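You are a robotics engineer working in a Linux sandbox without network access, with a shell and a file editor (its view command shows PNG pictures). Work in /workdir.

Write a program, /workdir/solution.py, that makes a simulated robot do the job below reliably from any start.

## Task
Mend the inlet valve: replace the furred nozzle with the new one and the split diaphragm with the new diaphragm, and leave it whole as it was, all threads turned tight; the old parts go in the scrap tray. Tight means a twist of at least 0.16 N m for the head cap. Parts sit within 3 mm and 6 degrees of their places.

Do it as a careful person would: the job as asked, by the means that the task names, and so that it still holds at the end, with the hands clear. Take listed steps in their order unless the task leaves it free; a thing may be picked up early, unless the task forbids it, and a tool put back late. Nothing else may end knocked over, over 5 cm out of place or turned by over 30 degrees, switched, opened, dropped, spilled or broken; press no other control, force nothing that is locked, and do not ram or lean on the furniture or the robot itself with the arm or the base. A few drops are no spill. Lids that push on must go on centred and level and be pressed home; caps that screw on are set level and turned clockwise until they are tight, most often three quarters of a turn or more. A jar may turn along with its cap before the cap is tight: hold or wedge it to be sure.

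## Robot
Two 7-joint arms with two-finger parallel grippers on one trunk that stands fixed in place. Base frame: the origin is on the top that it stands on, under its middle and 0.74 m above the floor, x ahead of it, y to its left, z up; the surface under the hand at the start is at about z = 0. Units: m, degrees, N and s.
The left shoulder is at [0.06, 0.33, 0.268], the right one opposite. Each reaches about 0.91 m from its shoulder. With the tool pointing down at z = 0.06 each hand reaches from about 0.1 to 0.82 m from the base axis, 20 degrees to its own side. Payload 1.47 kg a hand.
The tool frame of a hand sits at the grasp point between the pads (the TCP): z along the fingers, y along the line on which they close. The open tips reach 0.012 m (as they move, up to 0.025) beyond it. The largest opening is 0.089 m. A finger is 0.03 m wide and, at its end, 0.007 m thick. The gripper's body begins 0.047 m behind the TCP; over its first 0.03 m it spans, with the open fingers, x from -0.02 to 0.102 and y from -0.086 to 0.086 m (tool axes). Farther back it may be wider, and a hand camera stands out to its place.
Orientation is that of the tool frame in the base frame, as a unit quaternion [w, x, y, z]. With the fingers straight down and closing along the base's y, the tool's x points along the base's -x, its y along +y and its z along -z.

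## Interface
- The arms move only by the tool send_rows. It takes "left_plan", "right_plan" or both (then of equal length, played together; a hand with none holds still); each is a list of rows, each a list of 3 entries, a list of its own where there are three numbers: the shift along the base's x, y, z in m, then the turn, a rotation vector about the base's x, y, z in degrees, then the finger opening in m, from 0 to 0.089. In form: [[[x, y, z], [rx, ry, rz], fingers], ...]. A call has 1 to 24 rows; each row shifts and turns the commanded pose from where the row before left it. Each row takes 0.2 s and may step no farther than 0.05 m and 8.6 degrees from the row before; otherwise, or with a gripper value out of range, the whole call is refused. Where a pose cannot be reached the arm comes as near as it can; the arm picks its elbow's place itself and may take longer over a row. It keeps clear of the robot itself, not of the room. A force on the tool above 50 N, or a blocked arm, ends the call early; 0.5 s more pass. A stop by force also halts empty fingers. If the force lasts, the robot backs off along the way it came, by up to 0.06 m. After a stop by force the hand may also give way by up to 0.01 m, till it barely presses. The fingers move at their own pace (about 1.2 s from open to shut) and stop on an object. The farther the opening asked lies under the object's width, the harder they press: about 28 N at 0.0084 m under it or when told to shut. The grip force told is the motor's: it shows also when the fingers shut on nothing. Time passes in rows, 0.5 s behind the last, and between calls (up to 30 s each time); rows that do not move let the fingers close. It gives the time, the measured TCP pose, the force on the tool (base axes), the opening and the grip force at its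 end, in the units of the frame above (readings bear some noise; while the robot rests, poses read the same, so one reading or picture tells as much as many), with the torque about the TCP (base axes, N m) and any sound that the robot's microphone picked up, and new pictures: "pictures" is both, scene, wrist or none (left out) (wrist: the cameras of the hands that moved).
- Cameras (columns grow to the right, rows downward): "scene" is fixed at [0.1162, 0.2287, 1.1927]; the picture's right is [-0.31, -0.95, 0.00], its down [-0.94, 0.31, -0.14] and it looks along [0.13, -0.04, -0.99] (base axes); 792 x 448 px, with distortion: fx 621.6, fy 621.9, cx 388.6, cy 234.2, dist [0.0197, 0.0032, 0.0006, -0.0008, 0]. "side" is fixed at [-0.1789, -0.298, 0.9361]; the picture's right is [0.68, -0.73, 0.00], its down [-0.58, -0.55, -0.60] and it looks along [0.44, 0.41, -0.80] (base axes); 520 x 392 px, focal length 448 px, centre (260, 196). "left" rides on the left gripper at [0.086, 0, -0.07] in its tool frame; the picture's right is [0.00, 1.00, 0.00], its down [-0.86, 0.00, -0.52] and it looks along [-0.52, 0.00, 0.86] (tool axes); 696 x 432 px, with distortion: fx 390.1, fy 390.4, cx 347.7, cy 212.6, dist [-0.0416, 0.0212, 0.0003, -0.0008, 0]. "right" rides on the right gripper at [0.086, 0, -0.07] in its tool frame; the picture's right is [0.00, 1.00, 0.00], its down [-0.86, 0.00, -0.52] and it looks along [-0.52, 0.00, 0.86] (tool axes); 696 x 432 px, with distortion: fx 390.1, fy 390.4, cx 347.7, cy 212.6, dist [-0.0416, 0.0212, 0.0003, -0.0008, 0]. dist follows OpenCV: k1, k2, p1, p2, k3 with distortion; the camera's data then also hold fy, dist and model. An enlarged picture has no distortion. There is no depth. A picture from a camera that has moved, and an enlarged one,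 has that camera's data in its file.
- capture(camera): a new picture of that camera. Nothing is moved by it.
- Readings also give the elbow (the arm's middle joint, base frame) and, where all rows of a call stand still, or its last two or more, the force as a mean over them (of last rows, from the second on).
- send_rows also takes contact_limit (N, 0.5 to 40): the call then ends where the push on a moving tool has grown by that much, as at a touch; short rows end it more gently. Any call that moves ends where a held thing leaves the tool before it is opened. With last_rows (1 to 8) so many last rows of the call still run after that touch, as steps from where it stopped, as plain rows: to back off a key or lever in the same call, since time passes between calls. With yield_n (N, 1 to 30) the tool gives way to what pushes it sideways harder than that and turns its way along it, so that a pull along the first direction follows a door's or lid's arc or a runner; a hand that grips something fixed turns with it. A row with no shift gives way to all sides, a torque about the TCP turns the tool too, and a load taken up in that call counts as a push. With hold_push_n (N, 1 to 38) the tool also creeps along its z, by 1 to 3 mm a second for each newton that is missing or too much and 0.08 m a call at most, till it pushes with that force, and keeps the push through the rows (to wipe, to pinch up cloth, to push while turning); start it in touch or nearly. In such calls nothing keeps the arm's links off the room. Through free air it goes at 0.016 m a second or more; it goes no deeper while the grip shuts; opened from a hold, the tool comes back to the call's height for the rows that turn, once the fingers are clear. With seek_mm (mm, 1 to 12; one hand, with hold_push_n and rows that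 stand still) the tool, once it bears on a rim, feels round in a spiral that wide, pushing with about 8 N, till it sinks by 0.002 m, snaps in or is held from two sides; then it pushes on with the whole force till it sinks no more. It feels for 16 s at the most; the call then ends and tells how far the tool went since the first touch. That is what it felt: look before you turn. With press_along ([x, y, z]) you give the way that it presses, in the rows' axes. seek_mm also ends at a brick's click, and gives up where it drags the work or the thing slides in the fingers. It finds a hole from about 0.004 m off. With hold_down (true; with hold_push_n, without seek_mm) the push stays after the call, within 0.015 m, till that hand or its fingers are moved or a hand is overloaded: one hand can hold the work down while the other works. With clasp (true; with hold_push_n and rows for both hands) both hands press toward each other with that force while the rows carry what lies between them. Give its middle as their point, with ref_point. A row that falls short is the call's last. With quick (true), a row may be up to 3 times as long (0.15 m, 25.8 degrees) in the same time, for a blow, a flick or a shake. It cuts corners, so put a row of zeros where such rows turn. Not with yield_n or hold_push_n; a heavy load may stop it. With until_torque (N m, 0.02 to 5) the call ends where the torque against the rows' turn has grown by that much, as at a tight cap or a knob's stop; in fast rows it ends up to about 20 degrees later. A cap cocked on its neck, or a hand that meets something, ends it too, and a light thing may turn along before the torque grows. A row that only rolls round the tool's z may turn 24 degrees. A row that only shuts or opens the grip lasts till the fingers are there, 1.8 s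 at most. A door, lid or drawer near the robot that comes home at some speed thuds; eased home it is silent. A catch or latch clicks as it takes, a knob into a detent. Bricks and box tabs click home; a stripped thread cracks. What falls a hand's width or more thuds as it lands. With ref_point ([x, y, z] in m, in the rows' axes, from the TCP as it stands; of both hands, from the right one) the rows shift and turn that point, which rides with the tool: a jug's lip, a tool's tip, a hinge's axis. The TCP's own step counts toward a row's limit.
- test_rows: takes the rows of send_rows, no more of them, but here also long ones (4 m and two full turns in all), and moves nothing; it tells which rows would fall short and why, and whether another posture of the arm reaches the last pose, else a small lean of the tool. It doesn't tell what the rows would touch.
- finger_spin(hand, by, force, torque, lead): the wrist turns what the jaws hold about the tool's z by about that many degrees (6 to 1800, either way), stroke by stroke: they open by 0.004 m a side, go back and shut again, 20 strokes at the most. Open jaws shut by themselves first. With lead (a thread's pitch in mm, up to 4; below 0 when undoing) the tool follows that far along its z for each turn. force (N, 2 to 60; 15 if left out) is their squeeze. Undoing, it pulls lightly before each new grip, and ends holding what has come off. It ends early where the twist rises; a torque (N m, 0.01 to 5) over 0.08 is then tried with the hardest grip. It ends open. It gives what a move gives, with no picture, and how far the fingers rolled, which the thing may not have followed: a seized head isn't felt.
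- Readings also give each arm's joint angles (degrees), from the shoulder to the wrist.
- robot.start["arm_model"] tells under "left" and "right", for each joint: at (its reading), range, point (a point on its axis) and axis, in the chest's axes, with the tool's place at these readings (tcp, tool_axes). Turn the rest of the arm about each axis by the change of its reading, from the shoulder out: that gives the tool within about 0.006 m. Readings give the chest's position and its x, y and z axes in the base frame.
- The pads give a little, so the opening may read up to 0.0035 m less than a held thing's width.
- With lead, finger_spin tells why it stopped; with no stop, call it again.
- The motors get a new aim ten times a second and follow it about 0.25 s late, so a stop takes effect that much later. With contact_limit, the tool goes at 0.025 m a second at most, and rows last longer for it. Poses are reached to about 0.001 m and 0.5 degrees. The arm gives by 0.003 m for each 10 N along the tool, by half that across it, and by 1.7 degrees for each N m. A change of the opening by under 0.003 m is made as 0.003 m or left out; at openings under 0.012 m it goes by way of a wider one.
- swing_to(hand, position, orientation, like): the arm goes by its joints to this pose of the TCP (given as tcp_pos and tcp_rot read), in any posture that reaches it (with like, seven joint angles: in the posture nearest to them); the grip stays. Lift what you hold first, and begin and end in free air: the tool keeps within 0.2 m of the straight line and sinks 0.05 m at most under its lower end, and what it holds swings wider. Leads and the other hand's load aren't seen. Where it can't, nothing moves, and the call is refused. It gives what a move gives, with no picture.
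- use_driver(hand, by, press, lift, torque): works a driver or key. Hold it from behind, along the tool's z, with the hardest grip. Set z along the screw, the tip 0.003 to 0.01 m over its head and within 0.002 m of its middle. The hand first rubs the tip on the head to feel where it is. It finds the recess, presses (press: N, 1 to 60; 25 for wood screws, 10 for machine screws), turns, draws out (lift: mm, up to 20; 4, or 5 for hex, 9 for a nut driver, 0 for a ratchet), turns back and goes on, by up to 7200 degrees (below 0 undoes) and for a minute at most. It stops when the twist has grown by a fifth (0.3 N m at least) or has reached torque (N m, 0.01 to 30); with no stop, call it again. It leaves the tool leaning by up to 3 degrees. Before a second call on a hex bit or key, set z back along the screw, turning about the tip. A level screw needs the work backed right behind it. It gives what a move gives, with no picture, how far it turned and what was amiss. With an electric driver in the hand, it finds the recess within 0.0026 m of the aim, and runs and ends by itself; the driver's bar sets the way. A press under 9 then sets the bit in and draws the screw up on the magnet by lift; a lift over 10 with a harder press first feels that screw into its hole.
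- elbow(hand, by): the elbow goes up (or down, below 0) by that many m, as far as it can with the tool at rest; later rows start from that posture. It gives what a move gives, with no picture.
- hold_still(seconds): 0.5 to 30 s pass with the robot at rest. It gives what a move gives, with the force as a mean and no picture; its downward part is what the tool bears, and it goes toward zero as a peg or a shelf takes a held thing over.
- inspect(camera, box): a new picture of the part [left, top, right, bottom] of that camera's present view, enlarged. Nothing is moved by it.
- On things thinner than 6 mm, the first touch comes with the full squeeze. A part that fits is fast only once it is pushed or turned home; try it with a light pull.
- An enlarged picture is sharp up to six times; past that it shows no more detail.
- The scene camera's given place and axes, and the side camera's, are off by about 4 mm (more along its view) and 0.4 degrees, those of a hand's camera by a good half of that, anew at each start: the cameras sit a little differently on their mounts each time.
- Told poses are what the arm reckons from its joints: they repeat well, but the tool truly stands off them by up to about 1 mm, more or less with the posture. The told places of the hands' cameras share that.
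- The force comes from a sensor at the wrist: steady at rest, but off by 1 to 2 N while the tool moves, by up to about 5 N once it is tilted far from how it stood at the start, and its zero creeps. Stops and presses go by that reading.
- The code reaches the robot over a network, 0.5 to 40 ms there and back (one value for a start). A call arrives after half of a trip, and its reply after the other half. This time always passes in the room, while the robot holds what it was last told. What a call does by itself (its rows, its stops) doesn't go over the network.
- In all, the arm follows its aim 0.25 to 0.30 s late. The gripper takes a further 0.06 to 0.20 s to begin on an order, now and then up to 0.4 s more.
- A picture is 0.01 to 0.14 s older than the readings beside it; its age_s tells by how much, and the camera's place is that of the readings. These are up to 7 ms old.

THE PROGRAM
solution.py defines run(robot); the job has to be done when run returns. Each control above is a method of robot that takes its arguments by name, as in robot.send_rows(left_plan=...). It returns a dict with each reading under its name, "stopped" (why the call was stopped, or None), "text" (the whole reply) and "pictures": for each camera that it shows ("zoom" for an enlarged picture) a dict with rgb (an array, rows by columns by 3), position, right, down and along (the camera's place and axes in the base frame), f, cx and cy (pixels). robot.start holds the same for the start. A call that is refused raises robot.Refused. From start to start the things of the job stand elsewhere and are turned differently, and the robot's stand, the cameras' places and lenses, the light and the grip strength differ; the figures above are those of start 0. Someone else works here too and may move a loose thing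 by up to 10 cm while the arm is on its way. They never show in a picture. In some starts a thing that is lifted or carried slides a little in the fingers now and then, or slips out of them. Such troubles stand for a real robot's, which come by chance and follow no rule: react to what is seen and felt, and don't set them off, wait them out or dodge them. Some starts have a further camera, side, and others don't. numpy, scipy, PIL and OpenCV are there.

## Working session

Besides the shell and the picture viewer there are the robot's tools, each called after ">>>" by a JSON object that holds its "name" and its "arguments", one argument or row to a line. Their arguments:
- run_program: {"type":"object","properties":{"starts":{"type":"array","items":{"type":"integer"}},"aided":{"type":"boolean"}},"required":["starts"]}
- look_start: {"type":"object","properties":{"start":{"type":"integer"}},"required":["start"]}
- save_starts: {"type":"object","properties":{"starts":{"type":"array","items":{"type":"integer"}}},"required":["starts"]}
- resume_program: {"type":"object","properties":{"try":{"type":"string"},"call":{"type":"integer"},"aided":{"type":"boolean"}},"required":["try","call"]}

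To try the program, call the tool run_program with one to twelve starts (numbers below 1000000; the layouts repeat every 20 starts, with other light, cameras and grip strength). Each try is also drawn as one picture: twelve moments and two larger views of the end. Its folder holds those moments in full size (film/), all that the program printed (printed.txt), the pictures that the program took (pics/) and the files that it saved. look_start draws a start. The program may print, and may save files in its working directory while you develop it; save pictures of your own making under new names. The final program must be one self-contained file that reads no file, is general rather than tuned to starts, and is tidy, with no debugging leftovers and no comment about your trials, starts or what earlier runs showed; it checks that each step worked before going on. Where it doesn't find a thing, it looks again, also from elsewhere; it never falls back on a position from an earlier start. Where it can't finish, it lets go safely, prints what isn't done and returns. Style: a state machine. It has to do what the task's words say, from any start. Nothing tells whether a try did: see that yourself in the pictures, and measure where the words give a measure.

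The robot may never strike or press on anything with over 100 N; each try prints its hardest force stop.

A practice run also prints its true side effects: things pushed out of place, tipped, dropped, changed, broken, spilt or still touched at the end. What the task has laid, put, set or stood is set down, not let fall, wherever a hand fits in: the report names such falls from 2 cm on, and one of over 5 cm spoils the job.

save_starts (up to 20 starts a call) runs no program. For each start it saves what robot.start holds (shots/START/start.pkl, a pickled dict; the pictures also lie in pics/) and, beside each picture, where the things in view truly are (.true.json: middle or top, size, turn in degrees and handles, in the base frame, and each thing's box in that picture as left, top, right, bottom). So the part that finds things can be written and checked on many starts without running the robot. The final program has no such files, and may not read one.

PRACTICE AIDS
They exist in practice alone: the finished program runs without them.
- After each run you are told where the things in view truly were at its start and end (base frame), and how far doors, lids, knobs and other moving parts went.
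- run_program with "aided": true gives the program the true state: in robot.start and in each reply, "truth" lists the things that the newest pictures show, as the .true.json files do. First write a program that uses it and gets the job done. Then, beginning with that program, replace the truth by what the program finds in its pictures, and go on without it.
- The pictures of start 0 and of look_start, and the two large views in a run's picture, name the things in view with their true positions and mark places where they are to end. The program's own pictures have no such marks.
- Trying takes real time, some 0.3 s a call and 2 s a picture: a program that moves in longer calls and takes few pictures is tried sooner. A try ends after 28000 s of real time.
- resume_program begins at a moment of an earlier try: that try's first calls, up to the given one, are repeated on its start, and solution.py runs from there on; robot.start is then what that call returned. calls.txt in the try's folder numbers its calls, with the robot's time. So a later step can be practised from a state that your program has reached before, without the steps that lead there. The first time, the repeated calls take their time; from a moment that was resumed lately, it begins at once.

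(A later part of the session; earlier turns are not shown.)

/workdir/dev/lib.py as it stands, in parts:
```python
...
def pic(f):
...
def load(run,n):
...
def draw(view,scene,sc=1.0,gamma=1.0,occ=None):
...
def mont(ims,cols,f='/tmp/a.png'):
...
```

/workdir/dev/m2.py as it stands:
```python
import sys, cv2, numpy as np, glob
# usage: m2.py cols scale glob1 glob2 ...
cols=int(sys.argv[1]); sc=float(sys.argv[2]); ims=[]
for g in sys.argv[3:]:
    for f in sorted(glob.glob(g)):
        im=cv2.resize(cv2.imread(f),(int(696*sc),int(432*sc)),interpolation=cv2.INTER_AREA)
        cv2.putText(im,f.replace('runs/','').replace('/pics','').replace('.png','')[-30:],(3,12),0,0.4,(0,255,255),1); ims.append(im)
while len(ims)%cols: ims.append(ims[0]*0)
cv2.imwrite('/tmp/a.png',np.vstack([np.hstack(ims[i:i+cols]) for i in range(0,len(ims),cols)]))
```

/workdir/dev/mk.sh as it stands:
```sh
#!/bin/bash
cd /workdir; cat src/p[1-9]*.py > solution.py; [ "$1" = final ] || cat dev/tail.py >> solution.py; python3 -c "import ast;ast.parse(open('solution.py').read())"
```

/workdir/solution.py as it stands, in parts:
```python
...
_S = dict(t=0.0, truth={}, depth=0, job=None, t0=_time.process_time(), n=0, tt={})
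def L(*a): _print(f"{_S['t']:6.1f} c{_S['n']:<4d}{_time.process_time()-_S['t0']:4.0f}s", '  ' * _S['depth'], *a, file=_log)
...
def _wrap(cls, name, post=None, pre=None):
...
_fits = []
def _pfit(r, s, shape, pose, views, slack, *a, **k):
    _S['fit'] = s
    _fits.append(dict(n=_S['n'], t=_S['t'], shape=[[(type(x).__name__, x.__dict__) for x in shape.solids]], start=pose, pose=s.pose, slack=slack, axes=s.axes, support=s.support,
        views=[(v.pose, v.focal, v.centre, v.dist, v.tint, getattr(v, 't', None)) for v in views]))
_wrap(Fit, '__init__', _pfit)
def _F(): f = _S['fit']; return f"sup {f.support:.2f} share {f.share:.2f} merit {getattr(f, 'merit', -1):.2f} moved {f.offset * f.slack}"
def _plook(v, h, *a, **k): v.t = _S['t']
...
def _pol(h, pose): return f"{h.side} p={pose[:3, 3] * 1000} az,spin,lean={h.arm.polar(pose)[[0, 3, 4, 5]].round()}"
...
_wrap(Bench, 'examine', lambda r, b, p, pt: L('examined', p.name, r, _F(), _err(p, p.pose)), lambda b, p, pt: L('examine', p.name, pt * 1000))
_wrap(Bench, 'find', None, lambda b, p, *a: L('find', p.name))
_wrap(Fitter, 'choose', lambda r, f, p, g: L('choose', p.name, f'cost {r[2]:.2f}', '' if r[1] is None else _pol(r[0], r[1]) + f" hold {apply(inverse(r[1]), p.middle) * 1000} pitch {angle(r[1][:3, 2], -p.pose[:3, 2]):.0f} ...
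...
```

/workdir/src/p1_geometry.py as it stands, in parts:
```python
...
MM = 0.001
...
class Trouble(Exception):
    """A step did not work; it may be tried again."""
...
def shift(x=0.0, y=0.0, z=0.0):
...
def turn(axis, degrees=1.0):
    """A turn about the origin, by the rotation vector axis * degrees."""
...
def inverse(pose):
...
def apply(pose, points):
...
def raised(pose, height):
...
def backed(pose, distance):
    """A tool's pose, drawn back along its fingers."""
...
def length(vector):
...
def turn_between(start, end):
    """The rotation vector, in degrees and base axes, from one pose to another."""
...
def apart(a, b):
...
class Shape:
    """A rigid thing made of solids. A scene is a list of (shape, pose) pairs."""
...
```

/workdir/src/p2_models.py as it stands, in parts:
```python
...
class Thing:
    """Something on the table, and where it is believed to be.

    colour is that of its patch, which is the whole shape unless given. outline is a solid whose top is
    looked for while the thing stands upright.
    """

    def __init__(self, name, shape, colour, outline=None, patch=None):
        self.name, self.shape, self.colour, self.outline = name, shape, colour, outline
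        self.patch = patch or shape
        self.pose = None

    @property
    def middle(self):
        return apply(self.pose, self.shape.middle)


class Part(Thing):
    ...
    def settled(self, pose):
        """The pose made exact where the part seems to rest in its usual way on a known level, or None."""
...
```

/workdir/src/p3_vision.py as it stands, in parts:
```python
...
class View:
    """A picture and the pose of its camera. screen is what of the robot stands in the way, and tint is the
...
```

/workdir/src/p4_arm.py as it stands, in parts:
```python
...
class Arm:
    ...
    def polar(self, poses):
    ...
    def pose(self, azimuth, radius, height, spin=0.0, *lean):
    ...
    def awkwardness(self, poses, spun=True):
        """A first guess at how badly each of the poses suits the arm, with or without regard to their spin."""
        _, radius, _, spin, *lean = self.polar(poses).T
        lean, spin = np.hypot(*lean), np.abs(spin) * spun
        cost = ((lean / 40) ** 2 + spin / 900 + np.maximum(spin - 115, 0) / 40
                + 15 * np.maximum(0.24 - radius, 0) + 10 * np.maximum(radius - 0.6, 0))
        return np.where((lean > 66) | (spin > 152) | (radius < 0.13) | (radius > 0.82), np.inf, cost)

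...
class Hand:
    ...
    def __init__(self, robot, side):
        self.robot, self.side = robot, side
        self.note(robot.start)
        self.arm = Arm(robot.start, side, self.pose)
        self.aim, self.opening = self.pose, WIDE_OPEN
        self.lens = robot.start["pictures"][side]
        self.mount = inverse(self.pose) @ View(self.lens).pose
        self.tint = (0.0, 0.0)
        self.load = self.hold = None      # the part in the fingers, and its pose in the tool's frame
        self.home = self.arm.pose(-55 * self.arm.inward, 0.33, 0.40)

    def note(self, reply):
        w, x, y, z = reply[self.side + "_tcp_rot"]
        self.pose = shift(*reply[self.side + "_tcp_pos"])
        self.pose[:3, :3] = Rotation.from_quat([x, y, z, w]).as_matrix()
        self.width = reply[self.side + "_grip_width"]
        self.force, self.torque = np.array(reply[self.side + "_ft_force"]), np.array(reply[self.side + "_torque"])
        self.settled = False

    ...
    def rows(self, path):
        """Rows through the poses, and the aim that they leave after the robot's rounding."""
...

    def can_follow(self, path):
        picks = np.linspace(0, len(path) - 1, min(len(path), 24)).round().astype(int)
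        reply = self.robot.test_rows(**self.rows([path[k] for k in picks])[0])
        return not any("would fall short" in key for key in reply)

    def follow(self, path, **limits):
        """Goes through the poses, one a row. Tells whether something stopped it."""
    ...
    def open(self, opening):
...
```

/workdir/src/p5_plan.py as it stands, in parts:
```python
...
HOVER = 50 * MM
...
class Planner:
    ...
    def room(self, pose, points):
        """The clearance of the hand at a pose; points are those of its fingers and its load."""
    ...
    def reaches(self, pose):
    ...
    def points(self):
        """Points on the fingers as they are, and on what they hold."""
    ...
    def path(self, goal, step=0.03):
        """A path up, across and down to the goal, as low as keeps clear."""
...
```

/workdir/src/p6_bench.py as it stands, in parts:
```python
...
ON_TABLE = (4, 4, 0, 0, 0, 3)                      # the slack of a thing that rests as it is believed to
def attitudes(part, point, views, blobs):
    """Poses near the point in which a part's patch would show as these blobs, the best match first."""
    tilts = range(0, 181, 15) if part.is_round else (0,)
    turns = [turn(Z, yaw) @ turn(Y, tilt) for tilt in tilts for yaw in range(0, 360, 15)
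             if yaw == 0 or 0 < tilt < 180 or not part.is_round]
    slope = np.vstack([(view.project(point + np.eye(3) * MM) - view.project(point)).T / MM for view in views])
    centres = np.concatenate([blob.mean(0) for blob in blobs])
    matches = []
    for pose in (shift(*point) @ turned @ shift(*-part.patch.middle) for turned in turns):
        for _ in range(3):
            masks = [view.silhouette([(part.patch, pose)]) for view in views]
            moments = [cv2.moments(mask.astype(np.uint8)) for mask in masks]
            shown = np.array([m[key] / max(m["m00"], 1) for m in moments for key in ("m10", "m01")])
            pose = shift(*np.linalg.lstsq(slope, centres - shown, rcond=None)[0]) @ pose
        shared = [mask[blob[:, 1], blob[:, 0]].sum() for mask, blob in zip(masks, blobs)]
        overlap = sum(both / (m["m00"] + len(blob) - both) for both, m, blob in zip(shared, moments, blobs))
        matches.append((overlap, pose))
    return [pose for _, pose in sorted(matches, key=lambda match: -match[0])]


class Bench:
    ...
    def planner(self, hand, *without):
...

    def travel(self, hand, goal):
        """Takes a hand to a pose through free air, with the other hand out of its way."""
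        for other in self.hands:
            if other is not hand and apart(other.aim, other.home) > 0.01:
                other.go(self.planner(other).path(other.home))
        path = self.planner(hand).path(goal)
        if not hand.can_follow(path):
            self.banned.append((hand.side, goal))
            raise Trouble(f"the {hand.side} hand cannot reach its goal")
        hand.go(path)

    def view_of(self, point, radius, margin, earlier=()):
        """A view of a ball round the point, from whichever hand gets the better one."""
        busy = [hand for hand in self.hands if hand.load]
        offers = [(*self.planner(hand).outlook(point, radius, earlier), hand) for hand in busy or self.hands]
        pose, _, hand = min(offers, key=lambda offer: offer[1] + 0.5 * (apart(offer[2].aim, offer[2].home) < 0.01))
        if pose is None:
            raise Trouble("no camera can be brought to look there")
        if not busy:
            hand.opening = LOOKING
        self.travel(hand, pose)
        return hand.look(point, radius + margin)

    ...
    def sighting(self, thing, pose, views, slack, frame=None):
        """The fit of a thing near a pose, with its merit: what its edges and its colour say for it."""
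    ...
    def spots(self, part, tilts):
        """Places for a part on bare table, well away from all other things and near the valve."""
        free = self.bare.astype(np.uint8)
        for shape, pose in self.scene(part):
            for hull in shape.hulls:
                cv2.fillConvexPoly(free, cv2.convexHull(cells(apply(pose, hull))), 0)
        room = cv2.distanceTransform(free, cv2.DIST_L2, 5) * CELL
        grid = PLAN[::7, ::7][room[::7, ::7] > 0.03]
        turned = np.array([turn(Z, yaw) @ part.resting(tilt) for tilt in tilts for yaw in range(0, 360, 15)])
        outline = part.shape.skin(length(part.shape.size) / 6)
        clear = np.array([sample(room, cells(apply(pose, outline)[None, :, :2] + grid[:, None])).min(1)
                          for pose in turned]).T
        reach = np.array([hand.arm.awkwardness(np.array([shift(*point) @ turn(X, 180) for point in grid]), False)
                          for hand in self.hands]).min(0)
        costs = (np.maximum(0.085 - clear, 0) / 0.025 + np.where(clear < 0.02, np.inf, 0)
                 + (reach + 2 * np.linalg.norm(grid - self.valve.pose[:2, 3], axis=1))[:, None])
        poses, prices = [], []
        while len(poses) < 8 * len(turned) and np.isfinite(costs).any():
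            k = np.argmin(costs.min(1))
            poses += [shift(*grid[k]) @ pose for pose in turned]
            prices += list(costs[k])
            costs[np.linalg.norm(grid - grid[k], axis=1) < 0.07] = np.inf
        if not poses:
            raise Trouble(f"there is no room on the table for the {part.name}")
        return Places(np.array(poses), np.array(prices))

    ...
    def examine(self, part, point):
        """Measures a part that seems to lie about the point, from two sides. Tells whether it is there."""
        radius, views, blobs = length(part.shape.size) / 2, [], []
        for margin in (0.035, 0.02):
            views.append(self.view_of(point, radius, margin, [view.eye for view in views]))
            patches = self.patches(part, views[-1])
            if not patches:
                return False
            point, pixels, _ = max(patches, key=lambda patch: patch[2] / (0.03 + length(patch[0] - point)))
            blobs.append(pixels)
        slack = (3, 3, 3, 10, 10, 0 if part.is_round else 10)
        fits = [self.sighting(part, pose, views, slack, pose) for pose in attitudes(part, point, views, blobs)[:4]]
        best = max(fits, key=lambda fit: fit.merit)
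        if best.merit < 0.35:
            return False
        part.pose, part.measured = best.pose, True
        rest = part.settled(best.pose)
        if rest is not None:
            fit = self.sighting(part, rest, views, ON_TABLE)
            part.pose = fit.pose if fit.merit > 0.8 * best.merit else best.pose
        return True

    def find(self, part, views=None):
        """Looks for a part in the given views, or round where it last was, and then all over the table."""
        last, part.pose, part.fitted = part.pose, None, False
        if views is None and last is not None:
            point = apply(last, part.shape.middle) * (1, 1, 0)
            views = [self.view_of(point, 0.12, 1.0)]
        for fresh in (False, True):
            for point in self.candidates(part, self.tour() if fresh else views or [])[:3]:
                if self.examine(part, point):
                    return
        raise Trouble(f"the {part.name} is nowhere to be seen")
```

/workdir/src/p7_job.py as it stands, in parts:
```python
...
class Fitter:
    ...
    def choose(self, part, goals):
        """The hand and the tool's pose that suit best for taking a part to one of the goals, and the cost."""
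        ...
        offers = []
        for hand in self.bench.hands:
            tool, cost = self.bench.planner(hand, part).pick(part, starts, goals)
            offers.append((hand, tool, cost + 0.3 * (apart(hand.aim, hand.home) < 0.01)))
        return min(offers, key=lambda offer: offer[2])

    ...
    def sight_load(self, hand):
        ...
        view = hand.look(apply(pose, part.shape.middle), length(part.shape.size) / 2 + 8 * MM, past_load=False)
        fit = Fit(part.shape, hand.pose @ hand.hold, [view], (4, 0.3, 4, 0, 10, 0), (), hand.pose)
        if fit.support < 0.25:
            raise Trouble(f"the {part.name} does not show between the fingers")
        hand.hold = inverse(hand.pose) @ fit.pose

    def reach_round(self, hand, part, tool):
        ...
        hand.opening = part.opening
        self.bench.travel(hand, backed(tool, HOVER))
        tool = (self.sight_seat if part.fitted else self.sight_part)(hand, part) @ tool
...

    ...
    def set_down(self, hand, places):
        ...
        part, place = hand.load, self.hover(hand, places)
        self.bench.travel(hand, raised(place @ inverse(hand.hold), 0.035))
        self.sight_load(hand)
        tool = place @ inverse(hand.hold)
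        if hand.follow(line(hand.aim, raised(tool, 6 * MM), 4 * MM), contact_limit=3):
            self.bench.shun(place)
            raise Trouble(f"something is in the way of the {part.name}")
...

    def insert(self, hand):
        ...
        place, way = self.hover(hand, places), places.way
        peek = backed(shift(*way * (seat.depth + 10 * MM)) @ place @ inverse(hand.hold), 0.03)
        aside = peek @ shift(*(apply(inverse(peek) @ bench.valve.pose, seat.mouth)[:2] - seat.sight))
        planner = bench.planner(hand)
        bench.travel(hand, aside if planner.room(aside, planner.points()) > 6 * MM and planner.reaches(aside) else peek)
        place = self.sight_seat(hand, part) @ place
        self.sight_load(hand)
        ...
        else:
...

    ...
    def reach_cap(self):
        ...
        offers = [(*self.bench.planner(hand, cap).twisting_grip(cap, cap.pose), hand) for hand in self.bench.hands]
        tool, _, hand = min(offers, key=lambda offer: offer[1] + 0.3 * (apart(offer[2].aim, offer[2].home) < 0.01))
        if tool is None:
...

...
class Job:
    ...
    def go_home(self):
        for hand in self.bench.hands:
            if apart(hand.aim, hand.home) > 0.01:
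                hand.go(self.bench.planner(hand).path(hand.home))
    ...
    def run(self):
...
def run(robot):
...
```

>>> {"name": "run_program", "arguments": {
  "starts": [15],
  "aided": true
}}

```text
start 15: the program ran to its end; ended at 370 s after 214 calls; force stops 0; side effects: iv ring is still touched; picture: runs/013_start15/film.png
truly, at the start (base frame, m): new nozzle middle [0.379, 0.112, 0.014], turned 91.0 degrees; new diaphragm middle [0.393, 0.244, 0.007], turned -108.0 degrees; float arm middle [0.33, -0.073, 0.147], turned -90.0 degrees; pivot pin middle [0.327, -0.035, 0.177], turned -90.0 degrees; head cap middle [0.33, 0.025, 0.141], turned -90.0 degrees; scrap tray top [0.318, -0.342, 0.004], turned -77.0 degrees; leaflet middle [0.608, 0.156, 0.133], turned -74.0 degrees; spares block middle [0.189, 0.075, 0.009], turned -127.0 degrees; scrap tray middle [0.318, -0.342, 0.015], turned -77.0 degrees
truly, at the end (base frame, m): new nozzle middle [0.379, 0.112, 0.014], turned 91.0 degrees; seat ring middle [0.33, 0.025, 0.161], turned -90.0 degrees; new diaphragm middle [0.393, 0.244, 0.007], turned -108.0 degrees; float arm middle [0.559, -0.196, 0.037], turned -150.0 degrees; pivot pin middle [0.47, -0.074, 0.006], turned -150.0 degrees; head cap middle [0.263, 0.221, 0.029], turned -87.0 degrees; furred nozzle middle [0.33, 0.025, 0.127], turned -90.0 degrees; split diaphragm middle [0.342, -0.375, 0.011], turned -165.0 degrees; scrap tray top [0.318, -0.342, 0.004], turned -77.0 degrees; spares block middle [0.189, 0.075, 0.009], turned -127.0 degrees; leaflet middle [0.608, 0.156, 0.133], turned -74.0 degrees; scrap tray middle [0.318, -0.342, 0.015], turned -77.0 degrees
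[367] Could not lift the seat ring off: the right hand cannot reach its goal.
[367] Could not lift the seat ring off: the right hand cannot reach its goal.
[367] Could not lift the seat ring off: the right hand cannot reach its goal.
[367] Could not lift the seat ring off: the right hand cannot reach its goal.
[367] Could not lift the seat ring off: the right hand cannot reach its goal.
[367] Could not lift the seat ring off: the right hand cannot reach its goal.
[367] Not done: lift the seat ring off; put the furred nozzle in the tray; fit the new nozzle; fit the seat ring; fit the new diaphragm; set the head cap on; tighten the head cap; fit the float arm; push the pivot pin in; check the whole and take the hands away
```

```bash
cd /workdir; cut -c1-230 runs/013_start15/log.txt | head -90
```

```text
   0.0 c0      0s  == SURVEY
  21.4 c16     1s  calibrate left sup 0.89 share 0.90 merit -1.00 moved [-0.1  1.   0.3 -0.  -0.  -0.1] [  5.5 -17.1]
  42.1 c30     2s  calibrate right sup 0.92 share 0.92 merit -1.00 moved [-1.3 -1.4  1.1  0.2  0.1 -0. ] [ 11.4 -20.6]
  42.1 c30    11s  locate valve True [329.7  25.5] valve err [-0.3  0.5] yaw 0.16
  42.1 c30    15s  locate leaflet True [608.3 156.3] 
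  42.1 c30    19s  locate scrap tray True [ 318.9 -340.8] 
  42.1 c30    23s  locate spares block True [188.8  75.5] 
  42.1 c30    23s  find new nozzle
  42.1 c30    23s    examine new nozzle [379.6 116.6   8. ]
  73.8 c38    26s    examined new nozzle True sup 0.87 share 1.00 merit 0.84 moved [0.3 0.1 0.  0.  0.  0. ] err [-0.1 -0.  -0.5] tilt 0/0 yaw 15.7|0/91.0
  73.8 c38    26s  find new diaphragm
  73.8 c38    26s    examine new diaphragm [390.9 244.3   6.5]
  97.9 c48    29s    examined new diaphragm True sup 0.94 share 1.00 merit 0.94 moved [ -1.4   0.3  -0.4  -0.8 -14.1   0. ] err [ 0.1  0.4 -8.8] tilt 179/0 yaw -149.5|66/-108.0
  97.9 c48    29s  == PULL_PIN
  97.9 c48    35s  choose pivot pin cost 2.05 left p=[297.9 -34.5 197.5] az,spin,lean=[-57.  57.  -0.  -0.] hold [28.5  0.  20.5] pitch 90
 111.8 c52    35s  sight_seat pivot pin sup 0.85 share 0.53 merit -1.00 moved [-0.4  0.   0.   0.   0.   0. ] valve err [-0.7  0.6] yaw 0.16
 116.7 c55    35s  closed pivot pin w=12.8 F=[-0.2 -0.1  0. ]
 124.2 c60    36s  sight_load pivot pin sup 0.74 share 0.95 merit -1.00 moved [ 0.   0.  -0.7  0.   1.5  0. ] err [0.  2.1 0.8] tilt 88/92 yaw -58.1|-60/-150.0 | before err [0.  2.1 0. ] tilt 90/92 yaw -31.3|-60/-150.0
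 128.4 c62    36s  feel True left [-0.   0.4  5.3] F [ 0.  -0.1  0.3] left p=[461.  -45.3  28.3] az,spin,lean=[-43. -17.   0.   1.]
 132.3 c66    36s  sight_part pivot pin sup 0.38 share 1.00 merit 0.30 moved [-1.7 -0.6  0.   0.   0.   0.4] err [3.3 3.4 0.5] tilt 90/90 yaw -59.6|-60/-150.0
 132.3 c66    36s  == LIFT_FLOAT
 132.3 c66    36s  choose float arm cost 1.06 right p=[ 329.7 -121.4  153.3] az,spin,lean=[38. 52. -0.  0.] hold [49.  -0.   6.2] pitch 0
 150.5 c73    37s  sight_seat float arm sup 0.94 share 0.63 merit -1.00 moved [-0.3 -0.4  0.   0.   0.   0. ] valve err [-0.9  0.2] yaw 0.16
 155.4 c76    37s  closed float arm w=54.1 F=[ 0.  -0.3  0.4]
 161.5 c81    37s  sight_load float arm sup 0.90 share 0.54 merit -1.00 moved [ 0.8  0.  -1.8  0.   0.5  0. ] err [0.4 0.2 1.9] tilt 0/0 yaw -150.1|-154/-150.0 | before err [-0.3 -0.2  0.1] tilt 0/0 yaw -150.1|153/-150.0
 165.7 c83    37s  feel True left [0.3 0.5 5.6] F [0.  0.1 0.8] right p=[ 516.2 -220.3   43.5] az,spin,lean=[14. 16. -0. -0.]
 169.6 c87    37s  sight_part float arm sup 0.97 share 0.70 merit 0.97 moved [-0.2  0.2  0.   0.   0.  -0. ] err [-0.2  0.2  0.1] tilt 0/0 yaw -150.0|0/-150.0
 169.6 c87    37s  == UNSCREW_CAP
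 176.6 c91    39s  sight_seat head cap sup 0.33 share 1.00 merit -1.00 moved [ 0.6 -0.6  0.   0.   0.   0. ] valve err [-0.3 -0.4] yaw 0.16
 183.6 c96    40s  closed head cap w=50.9 F=[-0.6  0.9  0.9]
 284.9 c163   40s  == LIFT_CAP
 284.9 c163   50s  choose head cap cost 1.23 right p=[329.7  24.6 154.3] az,spin,lean=[53.  7. -0.  0.] hold [0.  0.  2.9] pitch 0
 299.0 c167   50s  sight_seat head cap sup 0.41 share 1.00 merit -1.00 moved [0.2 1.3 0.  0.  0.  0. ] valve err [-0.1  0.9] yaw 0.16
 304.1 c170   51s  closed head cap w=50.9 F=[0.5 0.1 0.5]
 311.5 c175   51s  sight_load head cap sup 0.66 share 0.93 merit -1.00 moved [ 3.2  0.1 -3.2  0.  -0.6  0. ] err [1.2 3.  3.4] tilt 1/1 yaw -0.1|55/-87.0 | before err [-0.5  0.3  0.2] tilt 0/1 yaw -0.1|30/-87.0
 315.7 c177   51s  feel True left [-0.3  0.1  7.6] F [ 0.1 -0.2  0.3] right p=[263.  221.4  32.3] az,spin,lean=[ 70. -10.   0.  -0.]
 319.7 c181   52s  sight_part head cap sup 0.39 share 1.00 merit 0.39 moved [-1.6 -2.1  0.   0.   0.  -0. ] err [ 0.4  0.9 -0. ] tilt 0/0 yaw -0.0|0/-87.0
 319.7 c181   52s  == SCRAP_DIAPHRAGM
 319.7 c181   53s  choose split diaphragm cost 0.12 right p=[329.9  25.9 170.9] az,spin,lean=[53.  7. -0.  0.] hold [ 0.   0.  23.4] pitch 0
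 325.7 c185   53s  sight_seat split diaphragm sup 0.96 share 0.88 merit -1.00 moved [-0.1 -0.8  0.   0.   0.   0. ] valve err [-0.1  0. ] yaw 0.16
 330.7 c188   53s  closed split diaphragm w=10.2 F=[ 0.2  0.1 -0.3]
 339.5 c194   54s  sight_load split diaphragm sup 0.39 share 0.57 merit -1.00 moved [-2.  -0.   3.1  0.   3.9  0. ] err [-2.5  0.5 -2.7] tilt 4/0 yaw -75.0|161/-166.0 | before err [-0.6 -0.   0.4] tilt 0/0 yaw -74.9|81/-166.0
 344.4 c196   54s  feel True left [-0.3 -0.8  2.2] F [ 0.1 -0.2  0.2] right p=[ 342.1 -375.    35. ] az,spin,lean=[-9. -6.  0.  4.]
 348.4 c200   54s  sight_part split diaphragm sup 0.95 share 1.00 merit 0.69 moved [ 2.6 -1.4  0.   0.   0.   0. ] err [-0.6  0.5 -0.5] tilt 0/0 yaw -75.0|0/-165.0
 348.4 c200   54s  == LIFT_RING
 348.4 c200   59s  choose seat ring cost 0.62 right p=[329.9  25.  152.4] az,spin,lean=[53.  7. -0.  0.] hold [ 0.   0.  19.4] pitch 0
 360.2 c204   60s  sight_seat seat ring sup 0.86 share 0.98 merit -1.00 moved [-0.1 -0.3  0.   0.   0.   0. ] valve err [-0.2 -0.3] yaw 0.16
 365.2 c207   60s  closed seat ring w=38.7 F=[ 0.1 -0.2  0.2]
 367.2 c209   60s  last fit sup 0.86 share 0.98 merit -1.00 moved [-0.1 -0.3  0.   0.   0.   0. ]
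 367.2 c209   60s  PRINT Could not lift the seat ring off: the right hand cannot reach its goal.
 367.2 c210   61s  PRINT Could not lift the seat ring off: the right hand cannot reach its goal.
 367.2 c211   61s  PRINT Could not lift the seat ring off: the right hand cannot reach its goal.
 367.2 c212   62s  PRINT Could not lift the seat ring off: the right hand cannot reach its goal.
 367.2 c213   62s  PRINT Could not lift the seat ring off: the right hand cannot reach its goal.
 367.2 c214   62s  PRINT Could not lift the seat ring off: the right hand cannot reach its goal.
 367.2 c214   62s  PRINT Not done: lift the seat ring off; put the furred nozzle in the tray; fit the new nozzle; fit the seat ring; fit the new diaphragm; set the head cap on; tighten the head cap; fit the float arm; push the piv
```

```bash
cd /workdir; ls runs/013_start15; tail -8 runs/013_start15/calls.txt | cut -c1-400; sed -n '205,206p' runs/013_start15/calls.txt | cut -c1-300
```

```text
calls.txt
film
film.png
fits.pkl
log.txt
pics
printed.txt
solution.py
207 365.2 s send_rows
208 367.2 s send_rows
209 367.6 s test_rows
210 368.1 s test_rows
211 368.5 s test_rows
212 369.0 s test_rows
213 369.5 s test_rows
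214 370.0 s test_rows
205 361.3 s send_rows
206 363.8 s send_rows
```

View /workdir/runs/013_start15/film.png

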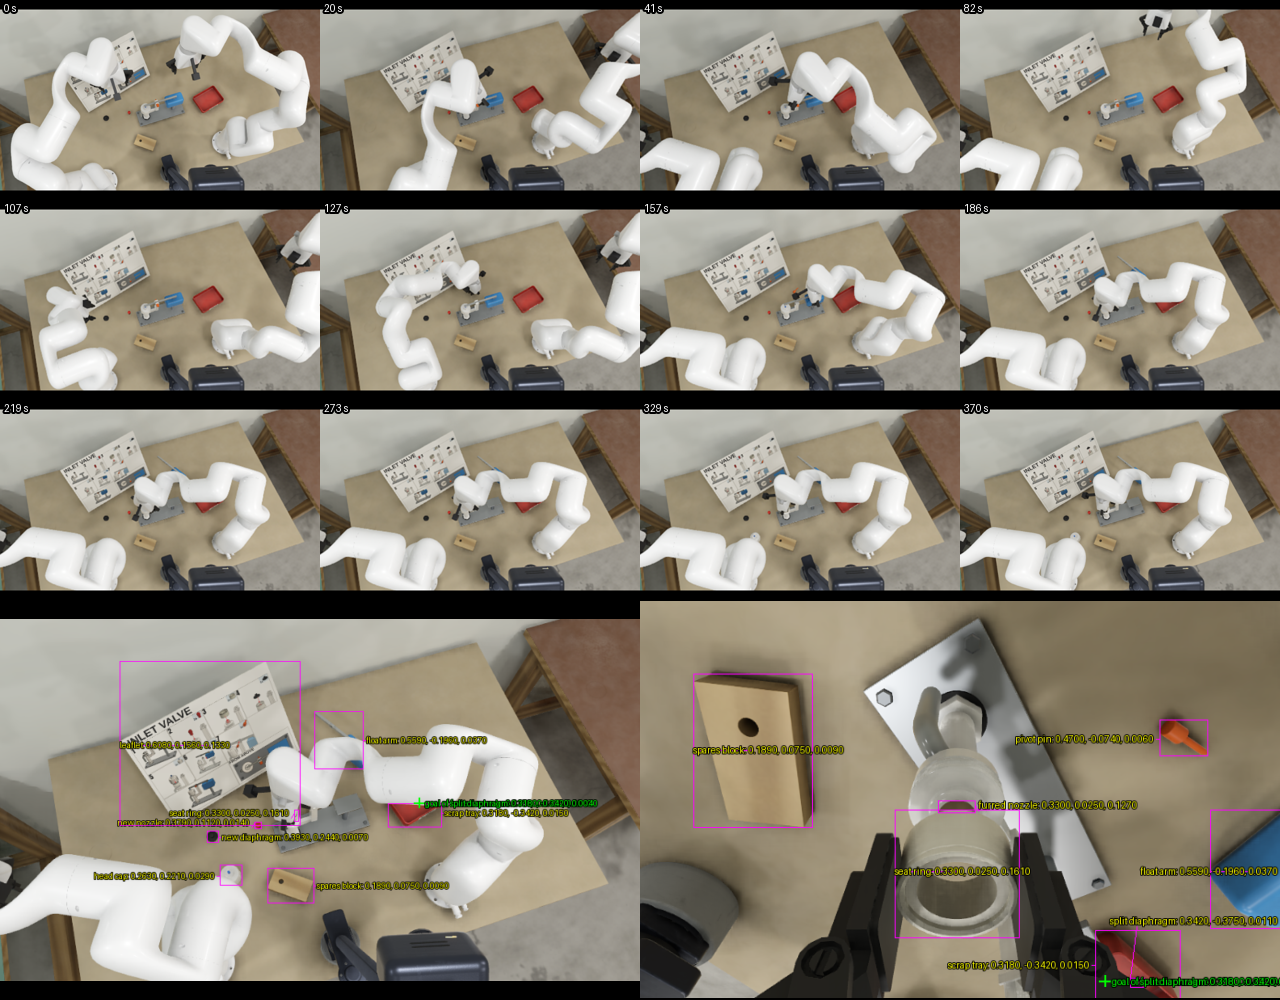

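```bash
cd /workdir; python3 - <<'E'
p='/workdir/dev/tail.py'; s=open(p).read()
s=s.replace("        snd = [","        for k in rep:\n            if 'fall short' in k: L('SHORT', k, rep[k], {q: v for q, v in rep.items() if q not in (k, 'text', 'pictures', 'stopped', 'truth')})\n        snd = [")
s=s.replace("_wrap(Bench, 'find',","_wrap(Hand, 'can_follow', lambda r, h, p: r or L('cannot', _pol(h, p[-1])))\n_wrap(Fitter, 'hover', lambda r, f, h, p: L('place', _pol(h, r @ inverse(h.hold))))\n_wrap(Bench, 'find',")
open(p,'w').write(s)

p='/workdir/src/p6_bench.py'; s=open(p).read()
a=s.index("        slack = (3, 3, 3, 10"); b=s.index("    def find(")
s=s[:a]+'''        slack = (3, 3, 3, 10, 10, 0 if part.is_round else 10)
        fits = [self.sighting(part, pose, views, slack, pose) for pose in attitudes(part, point, views, blobs)[:5]]
        rests = [part.settled(fit.pose) for fit in fits]
        for fit in fits:
            fit.merit *= 0.8 if apply(fit.pose, part.shape.corners)[:, 2].min() > -3 * MM else 0.4
        fits += [self.sighting(part, rest, views, ON_TABLE) for rest in rests if rest is not None]
        best = max(fits, key=lambda fit: fit.merit)
        if best.merit > 0.3:
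            part.pose, part.measured = best.pose, True
        return part.measured

'''+s[b:]
s=s.replace("last, part.pose, part.fitted = part.pose, None, False","last, part.pose, part.fitted, part.measured = part.pose, None, False, False")
s=s.replace("        matches.append((overlap, pose))","        sunk = max(-apply(pose, part.shape.corners)[:, 2].min() - 2 * MM, 0)\n        matches.append((overlap - 30 * sunk, pose))")
open(p,'w').write(s)

p='/workdir/src/p7_job.py'; s=open(p).read()
s=s.replace('''[view], (4, 0.3, 4, 0, 10, 0), (), hand.pose)
        if fit.support < 0.25:
            raise Trouble(f"the {part.name} does not show between the fingers")
        hand.hold = inverse(hand.pose) @ fit.pose''','''[view], (0.3, 0.3, 5, 0, 10, 0), (), hand.pose)
        if fit.support < 0.25:
            raise Trouble(f"the {part.name} does not show between the fingers")
        if apart(fit.pose, pose) > 1.5 * MM or length(turn_between(fit.pose, pose)) > 4:
            hand.hold = inverse(hand.pose) @ fit.pose''')
open(p,'w').write(s)
p='/workdir/src/p4_arm.py'; s=open(p).read()
s=s.replace("10 * np.maximum(radius - 0.6, 0))","6 * np.maximum(radius - 0.5, 0))")
open(p,'w').write(s)
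E
dev/mk.sh
```

```text
(no output)
```

>>> {"name": "run_program", "arguments": {
  "starts": [15,4],
  "aided": true
}}

```text
start 15: the program ran to its end; ended at 400 s after 226 calls; force stops 0; side effects: none; picture: runs/014_start15/film.png
truly, at the start (base frame, m): new nozzle middle [0.379, 0.112, 0.014], turned 91.0 degrees; new diaphragm middle [0.393, 0.244, 0.007], turned -108.0 degrees; float arm middle [0.33, -0.073, 0.147], turned -90.0 degrees; pivot pin middle [0.327, -0.035, 0.177], turned -90.0 degrees; head cap middle [0.33, 0.025, 0.141], turned -90.0 degrees; scrap tray top [0.318, -0.342, 0.004], turned -77.0 degrees; leaflet middle [0.608, 0.156, 0.133], turned -74.0 degrees; spares block middle [0.189, 0.075, 0.009], turned -127.0 degrees; scrap tray middle [0.318, -0.342, 0.015], turned -77.0 degrees
truly, at the end (base frame, m): new nozzle middle [0.379, 0.112, 0.014], turned 91.0 degrees; seat ring middle [0.329, 0.025, 0.133], turned -90.0 degrees; new diaphragm middle [0.393, 0.244, 0.007], turned -108.0 degrees; float arm middle [0.497, -0.133, 0.037], turned -75.0 degrees; pivot pin middle [0.178, -0.093, 0.007], turned -151.0 degrees; head cap middle [0.036, 0.166, 0.029], turned -98.0 degrees; split diaphragm middle [0.329, 0.025, 0.148], turned -90.0 degrees; scrap tray top [0.318, -0.342, 0.004], turned -77.0 degrees; scrap tray middle [0.318, -0.342, 0.015], turned -77.0 degrees; spares block middle [0.189, 0.075, 0.009], turned -127.0 degrees
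[311] Could not lift the head cap off: the right hand cannot reach its goal.
[311] Could not lift the head cap off: the right hand cannot reach its goal.
[377] Could not lift the head cap off: the right hand fell short of its goal.
[377] Could not lift the head cap off: the right hand cannot reach its goal.
[392] Could not lift the head cap off: the right hand fell short of its goal.
[400] Could not lift the head cap off: the right hand fell short of its goal.
[400] Not done: lift the head cap off; put the split diaphragm in the tray; lift the seat ring off; put the furred nozzle in the tray; fit the new nozzle; fit the seat ring; fit the new diaphragm; set the head cap on; tighten the head cap; fit the float arm; push the pivot pin in; check the whole and take the hands away

start 4: the program ran to its end; ended at 393 s after 215 calls; force stops 0; side effects: iv ring is still touched; picture: runs/014_start4/film.png
truly, at the start (base frame, m): new nozzle middle [0.454, -0.153, 0.014], turned -139.0 degrees; new diaphragm middle [0.386, 0.153, 0.007], turned 53.0 degrees; float arm middle [0.33, -0.173, 0.147], turned -90.0 degrees; pivot pin middle [0.327, -0.135, 0.177], turned -90.0 degrees; head cap middle [0.33, -0.075, 0.141], turned -90.0 degrees; scrap tray top [0.247, -0.447, 0.004], turned -55.0 degrees; leaflet middle [0.61, 0.153, 0.133], turned -93.0 degrees; spares block middle [0.198, -0.029, 0.009], turned -95.0 degrees; scrap tray middle [0.247, -0.447, 0.015], turned -55.0 degrees
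truly, at the end (base frame, m): new nozzle middle [0.454, -0.153, 0.014], turned -139.0 degrees; seat ring middle [0.33, -0.074, 0.161], turned -90.0 degrees; new diaphragm middle [0.386, 0.153, 0.007], turned 53.0 degrees; float arm middle [0.516, -0.279, 0.037], turned -120.0 degrees; pivot pin middle [0.305, 0.075, 0.007], turned -151.0 degrees; head cap middle [0.181, 0.138, 0.029], turned -55.0 degrees; furred nozzle middle [0.33, -0.075, 0.127], turned -90.0 degrees; split diaphragm middle [0.282, -0.469, 0.011], turned -165.0 degrees; scrap tray top [0.247, -0.447, 0.004], turned -55.0 degrees; spares block middle [0.198, -0.029, 0.009], turned -95.0 degrees; leaflet middle [0.61, 0.153, 0.133], turned -93.0 degrees; scrap tray middle [0.247, -0.447, 0.015], turned -55.0 degrees
[391] Could not lift the seat ring off: the right hand cannot reach its goal.
[391] Could not lift the seat ring off: the right hand cannot reach its goal.
[391] Could not lift the seat ring off: the right hand cannot reach its goal.
[391] Could not lift the seat ring off: the right hand cannot reach its goal.
[391] Could not lift the seat ring off: the right hand cannot reach its goal.
[391] Could not lift the seat ring off: the right hand cannot reach its goal.
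[391] Not done: lift the seat ring off; put the furred nozzle in the tray; fit the new nozzle; fit the seat ring; fit the new diaphragm; set the head cap on; tighten the head cap; fit the float arm; push the pivot pin in; check the whole and take the hands away
```

```bash
cd /workdir; grep -E "SHORT|cannot |place|choose|examined" runs/014_start15/log.txt | cut -c1-330 | head -30; grep -E "SHORT|cannot |place" runs/014_start4/log.txt | cut -c1-330 | head -20
```

```text
  78.5 c38    30s    examined new nozzle True sup 0.31 share 1.00 merit 0.25 moved [-0.3  0.5 -1.4 -0.5  2.5  0. ] err [ 0.  -0.1  7.5] tilt 178/0 yaw 60.3|-92/91.0
 101.7 c48    34s    examined new diaphragm True sup 0.83 share 1.00 merit 0.83 moved [-0.1 -1.   0.   0.   0.   0. ] err [-0.3 -1.1 -0.5] tilt 0/0 yaw 179.8|0/-108.0
 101.7 c48    40s  choose pivot pin cost 2.07 left p=[297.6 -34.5 197.5] az,spin,lean=[-57.  57.  -0.  -0.] hold [28.5  0.  20.5] pitch 90
 123.6 c56    41s  place left p=[166.8 -66.3  27. ] az,spin,lean=[-75.  15.  -0.  -0.]
 136.3 c66    42s  choose float arm cost 0.94 right p=[ 330.4 -121.5  153.3] az,spin,lean=[38. 53. -0.  0.] hold [49.   0.   6.2] pitch 0
 161.2 c77    42s  place right p=[ 508.7 -180.3   43.3] az,spin,lean=[18. 87. -0.  0.]
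 291.1 c163   54s  choose head cap cost 1.46 right p=[329.9  23.3 154.3] az,spin,lean=[53.  7. -0.  0.] hold [0.  0.  2.9] pitch 0
 311.2 c171   54s  place right p=[ 34.  161.1  31.9] az,spin,lean=[93. -3.  0.  0.]
 311.2 c172   54s    SHORT right hand would fall short row 11, 12, 13, 14, 15, 16, 17 (row 11: the arm would meet the other arm; short by 0.029 m and 2.0 degrees; no clear posture reaches the last pose from here; it does with the tool turned by [11.0, 11.0, 0.0] degrees about the base axes) {}
 311.2 c172   54s  cannot right p=[ 34.  161.1  66.9] az,spin,lean=[93. -3.  0.  0.]
 311.2 c172   54s  PRINT Could not lift the head cap off: the right hand cannot reach its goal.
 311.2 c172   55s  place right p=[ 34.  161.1  31.9] az,spin,lean=[93. 27.  0.  0.]
 311.2 c173   55s    SHORT right hand would fall short row 10, 11, 12, 13, 14, 15, 16, 17 (row 10: the arm would meet the other arm; short by 0.015 m and 3.0 degrees; another posture of the arm reaches the last pose) {}
 311.2 c173   55s  cannot right p=[ 34.  161.1  66.9] az,spin,lean=[93. 27.  0.  0.]
 311.2 c173   55s  PRINT Could not lift the head cap off: the right hand cannot reach its goal.
 311.2 c173   55s  place right p=[ 34.1 161.   31.9] az,spin,lean=[ 93. -48.   0.  -0.]
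 325.4 c183   90s  choose head cap cost 0.81 right p=[ 33.1 160.9  31.9] az,spin,lean=[ 93. -33.   0.   0.] hold [0.  0.  2.9] pitch 0
 363.8 c191   91s  place right p=[ 34.  161.   31.9] az,spin,lean=[ 93. -33.   0.  -0.]
 376.7 c205   91s      SHORT right hand would fall short row 3, 4, 5, 6, 7 (row 3: the arm would meet the other arm; short by 0.024 m and 0.0 degrees; another posture of the arm reaches the last pose) {}
 376.7 c205   91s    cannot right p=[ 62.1 171.  230. ] az,spin,lean=[ 90. -70.  -0.   0.]
 376.7 c205   91s  PRINT Could not lift the head cap off: the right hand cannot reach its goal.
 125.0 c57    42s  place left p=[292.8 101.7  27. ] az,spin,lean=[-44. -16.  -0.  -0.]
 160.4 c78    43s  place right p=[ 492.5 -322.4   43.3] az,spin,lean=[ 1. 59.  0. -0.]
 306.8 c172   57s  place right p=[181.  140.   31.9] az,spin,lean=[76. -1.  0. -0.]
 360.8 c190  107s  place right p=[ 278.6 -467.7   36.9] az,spin,lean=[-32.   2.  -1.  15.]
 391.0 c209  110s  place right p=[ 55.  161.   30.4] az,spin,lean=[91. 14. -0.  0.]
 391.0 c210  110s    SHORT right hand would fall short row 11, 12, 13, 14 (row 11: the arm would meet the other arm; short by 0.026 m and 4.0 degrees; no clear posture reaches the last pose from here; it does with the tool turned by [8.0, 13.0, 0.0] degrees about the base axes) {}
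 391.0 c210  110s  cannot right p=[ 55.  161.   65.4] az,spin,lean=[91. 14. -0.  0.]
 391.0 c210  110s  PRINT Could not lift the seat ring off: the right hand cannot reach its goal.
 391.0 c210  110s  place right p=[ 55.  161.   30.4] az,spin,lean=[ 91. -31.   0.   0.]
 391.0 c211  111s    SHORT right hand would fall short row 13, 14, 15 (row 13: the arm would meet the other arm; short by 0.007 m and 0.0 degrees; no clear posture reaches the last pose from here; it does with the tool turned by [8.0, 13.0, 0.0] degrees about the base axes) {}
 391.0 c211  111s  cannot right p=[ 55.  161.   65.4] az,spin,lean=[ 91. -31.   0.   0.]
 391.0 c211  111s  PRINT Could not lift the seat ring off: the right hand cannot reach its goal.
 391.0 c211  111s  place right p=[ 55.  161.   30.4] az,spin,lean=[91. 59. -0.  0.]
 391.0 c212  111s    SHORT right hand would fall short row 11, 12, 13, 14, 15 (row 11: the arm would meet the other arm; short by 0.014 m and 4.0 degrees; no clear posture reaches the last pose from here; it does with the tool turned by [8.0, 13.0, 0.0] degrees about the base axes) {}
 391.0 c212  111s  cannot right p=[ 55.  161.   65.4] az,spin,lean=[91. 59. -0.  0.]
 391.0 c212  111s  PRINT Could not lift the seat ring off: the right hand cannot reach its goal.
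 391.0 c212  111s  place right p=[ 55.  161.   30.4] az,spin,lean=[ 91. -61.   0.   0.]
 391.0 c213  111s    SHORT right hand would fall short row 13, 14, 15, 16, 17, 18, 19, 20 (row 13: the arm would meet the other arm; short by 0.007 m and 0.0 degrees; no clear posture reaches the last pose from here; it does with the tool turned by [13.0, 7.0, 0.0] degrees about the base axes) {}
 391.0 c213  111s  cannot right p=[ 55.  161.   65.4] az,spin,lean=[ 91. -61.   0.   0.]
 391.0 c213  111s  PRINT Could not lift the seat ring off: the right hand cannot reach its goal.
```

```bash
cd /workdir; python3 - <<'E'
p='/workdir/dev/tail.py'; s=open(p).read()
a=s.index("def _pfit("); b=s.index("_wrap(Fit, '__init__'")
s=s[:a]+'''_enc = {}
def _sh(shape):
    if id(shape) not in _enc: _enc[id(shape)] = (shape, [(type(x).__name__, x.__dict__) for x in shape.solids])
    return _enc[id(shape)][1]
def _pfit(r, s, shape, pose, views, slack, *a, **k):
    _S['fit'] = s; s.k = len(_fits)
    _fits.append(dict(n=_S['n'], t=_S['t'], shape=_sh(shape), start=pose, pose=s.pose, slack=slack, axes=s.axes, support=s.support, scene=[(_sh(x), q) for x, q in s.scene], truth=dict(_S['truth']),
        views=[dict(key=int(v.rgb.sum()), pose=v.pose, tint=v.tint, screen=[(_sh(x), q) for x, q in v.screen]) for v in views]))
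'''+s[b:]
s=s.replace('return f"sup {f.support','return f"#{f.k} sup {f.support')
open(p,'w').write(s)
E
cat >> dev/lib.py <<'E'

def _mk(enc):
    out=[]
    for n,d in enc:
        o=object.__new__({'Box':Box,'Round':Round}[n]); o.__dict__.update(d); out.append(o)
    return Shape(*out)
class Rec:
    def __init__(s,run):
        s.d=sorted(glob.glob(f'/workdir/runs/{run}*'))[-1] if not run.startswith('/') else run
        s.f=pickle.load(open(s.d+'/fits.pkl','rb'))
        kf=s.d+'/keys.pkl'
        if not os.path.exists(kf): pickle.dump({int(cv2.imread(f).sum()):f for f in glob.glob(s.d+'/pics/*.png')},open(kf,'wb'))
        s.keys=pickle.load(open(kf,'rb'))
    def __getitem__(s,k):
        r=dict(s.f[k]); r['shape']=_mk(r['shape']); r['scene']=[(_mk(x),q) for x,q in r['scene']]
        r['views']=[View(pic(s.keys[v['key']]),v['pose'],[(_mk(x),q) for x,q in v['screen']],v['tint']) for v in r['views']]
        r['frame']=np.eye(4); r['frame'][:3,:3]=r['axes']
        return r
def show(r,pose=None,sc=0.6,gamma=0.7,tag=''):
    out=[]
    for v in r['views']:
        sp=[(r['shape'],r['pose'] if pose is None else pose)]
        im=draw(v,sp,sc,gamma,sp+r['scene']); cv2.putText(im,tag,(3,14),0,0.5,(0,255,255),1); out.append(im)
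    return out
E
cat > dev/v.py <<'E'
exec(open('/workdir/dev/lib.py').read())
ims=[]; R=None
for a in sys.argv[1:]:
    if '_' in a: R=Rec(a)
    else: r=R[int(a)]; ims+=show(r,tag=f"{R.d[-8:]} #{a} t={r['t']} {r['support']:.2f}")
mont(ims,4 if len(ims)>3 else len(ims))
E
python3 - <<'E'
p='/workdir/src/p4_arm.py'; s=open(p).read()
s=s.replace('''        _, radius, _, spin, *lean = self.polar(poses).T
''','''        azimuth, radius, _, spin, *lean = self.polar(poses).T
''')
s=s.replace('''np.maximum(spin - 115, 0) / 40
''','''np.maximum(spin - 115, 0) / 40
                + np.maximum(azimuth * self.inward - 60, 0) / 20
''')
s=s.replace("self.arm.pose(-55 * self.arm.inward, 0.33, 0.40)","self.arm.pose(-55 * self.arm.inward, 0.42, 0.42)")
open(p,'w').write(s)
p='/workdir/src/p6_bench.py'; s=open(p).read()
s=s.replace('''    def travel(self, hand, goal):
        """Takes a hand to a pose through free air, with the other hand out of its way."""''','''    def travel(self, hand, goal, *onward):
        """Takes a hand to a pose through free air, if it can reach that and the poses that are to follow."""''')
s=s.replace('''        if not hand.can_follow(path):
            self.banned.append((hand.side, goal))''','''        if not hand.can_follow(path, onward):
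            self.banned += [(hand.side, pose) for pose in (goal, *onward)]''')
s=s.replace('''        reach = np.array([hand.arm.awkwardness(np.array([shift(*point) @ turn(X, 180) for point in grid]), False)
                          for hand in self.hands]).min(0)
''','''        tools = np.array([shift(*point) @ turn(X, 180) for point in grid])
        reach = np.min([hand.arm.awkwardness(tools, spun=False) + hand.idle for hand in self.hands], 0)
        reach += 20 * np.maximum(0.25 - np.linalg.norm(grid, axis=1), 0)
''')
s=s.replace("offer[1] + 0.5 * (apart(offer[2].aim, offer[2].home) < 0.01))","offer[1] + offer[2].idle)")
s=s.replace("if other is not hand and apart(other.aim, other.home) > 0.01:","if other is not hand and not other.idle:")
open(p,'w').write(s)
p='/workdir/src/p4_arm.py'; s=open(p).read()
s=s.replace('''    def can_follow(self, path):
        picks = np.linspace(0, len(path) - 1, min(len(path), 24)).round().astype(int)
        reply = self.robot.test_rows(**self.rows([path[k] for k in picks])[0])''','''    def can_follow(self, path, onward):
        picks = np.linspace(len(path) - 1, 0, min(len(path), 20)).round().astype(int)[::-1]
        reply = self.robot.test_rows(**self.rows([*(path[k] for k in picks), *onward])[0])''')
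s=s.replace('''    def note(self, reply):''','''    @property
    def idle(self):
        return apart(self.aim, self.home) < 0.01

    def note(self, reply):''')
open(p,'w').write(s)
p='/workdir/src/p7_job.py'; s=open(p).read()
s=s.replace("cost + 0.3 * (apart(hand.aim, hand.home) < 0.01)","cost + 0.5 * hand.idle")
s=s.replace("offer[1] + 0.3 * (apart(offer[2].aim, offer[2].home) < 0.01))","offer[1] + 0.5 * offer[2].idle)")
s=s.replace("if apart(hand.aim, hand.home) > 0.01:","if not hand.idle:")
s=s.replace("self.bench.travel(hand, backed(tool, HOVER))","self.bench.travel(hand, backed(tool, HOVER), tool)")
s=s.replace('''        self.bench.travel(hand, raised(place @ inverse(hand.hold), 0.035))
''','''        tool = place @ inverse(hand.hold)
        self.bench.travel(hand, raised(tool, 0.035), tool, backed(tool, HOVER))
''')
s=s.replace('''        peek = backed(shift(*way * (seat.depth + 10 * MM)) @ place @ inverse(hand.hold), 0.03)
''','''        tool = place @ inverse(hand.hold)
        peek = backed(shift(*way * (seat.depth + 10 * MM)) @ tool, 0.03)
''')
s=s.replace('''        bench.travel(hand, aside if planner.room(aside, planner.points()) > 6 * MM and planner.reaches(aside) else peek)
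''','''        if planner.room(aside, planner.points()) > 6 * MM and planner.reaches(aside):
            peek = aside
        bench.travel(hand, peek, tool, backed(tool, HOVER))
''')
open(p,'w').write(s)
E
sed -i "s/_wrap(Hand, 'can_follow', lambda r, h, p:/_wrap(Hand, 'can_follow', lambda r, h, p, *a:/" dev/tail.py; dev/mk.sh; ls runs/014_start15/pics | grep png | head -20 | tr '\n' ' '; python3 dev/m2.py 4 0.55 'runs/014_start15/pics/0[5-9]*.png' 'runs/014_start15/pics/10[0-3]*.png'
```

```text
000_left.png 000_right.png 000_scene.png 000_side.png 010_left.png 014_left.png 019_left.png 027_right.png 031_right.png 036_right.png 042_zoom.png 047_zoom.png 055_zoom.png 060_zoom.png 065_zoom.png 075_zoom.png 082_zoom.png 091_right.png 100_right.png 107_right.png 
```

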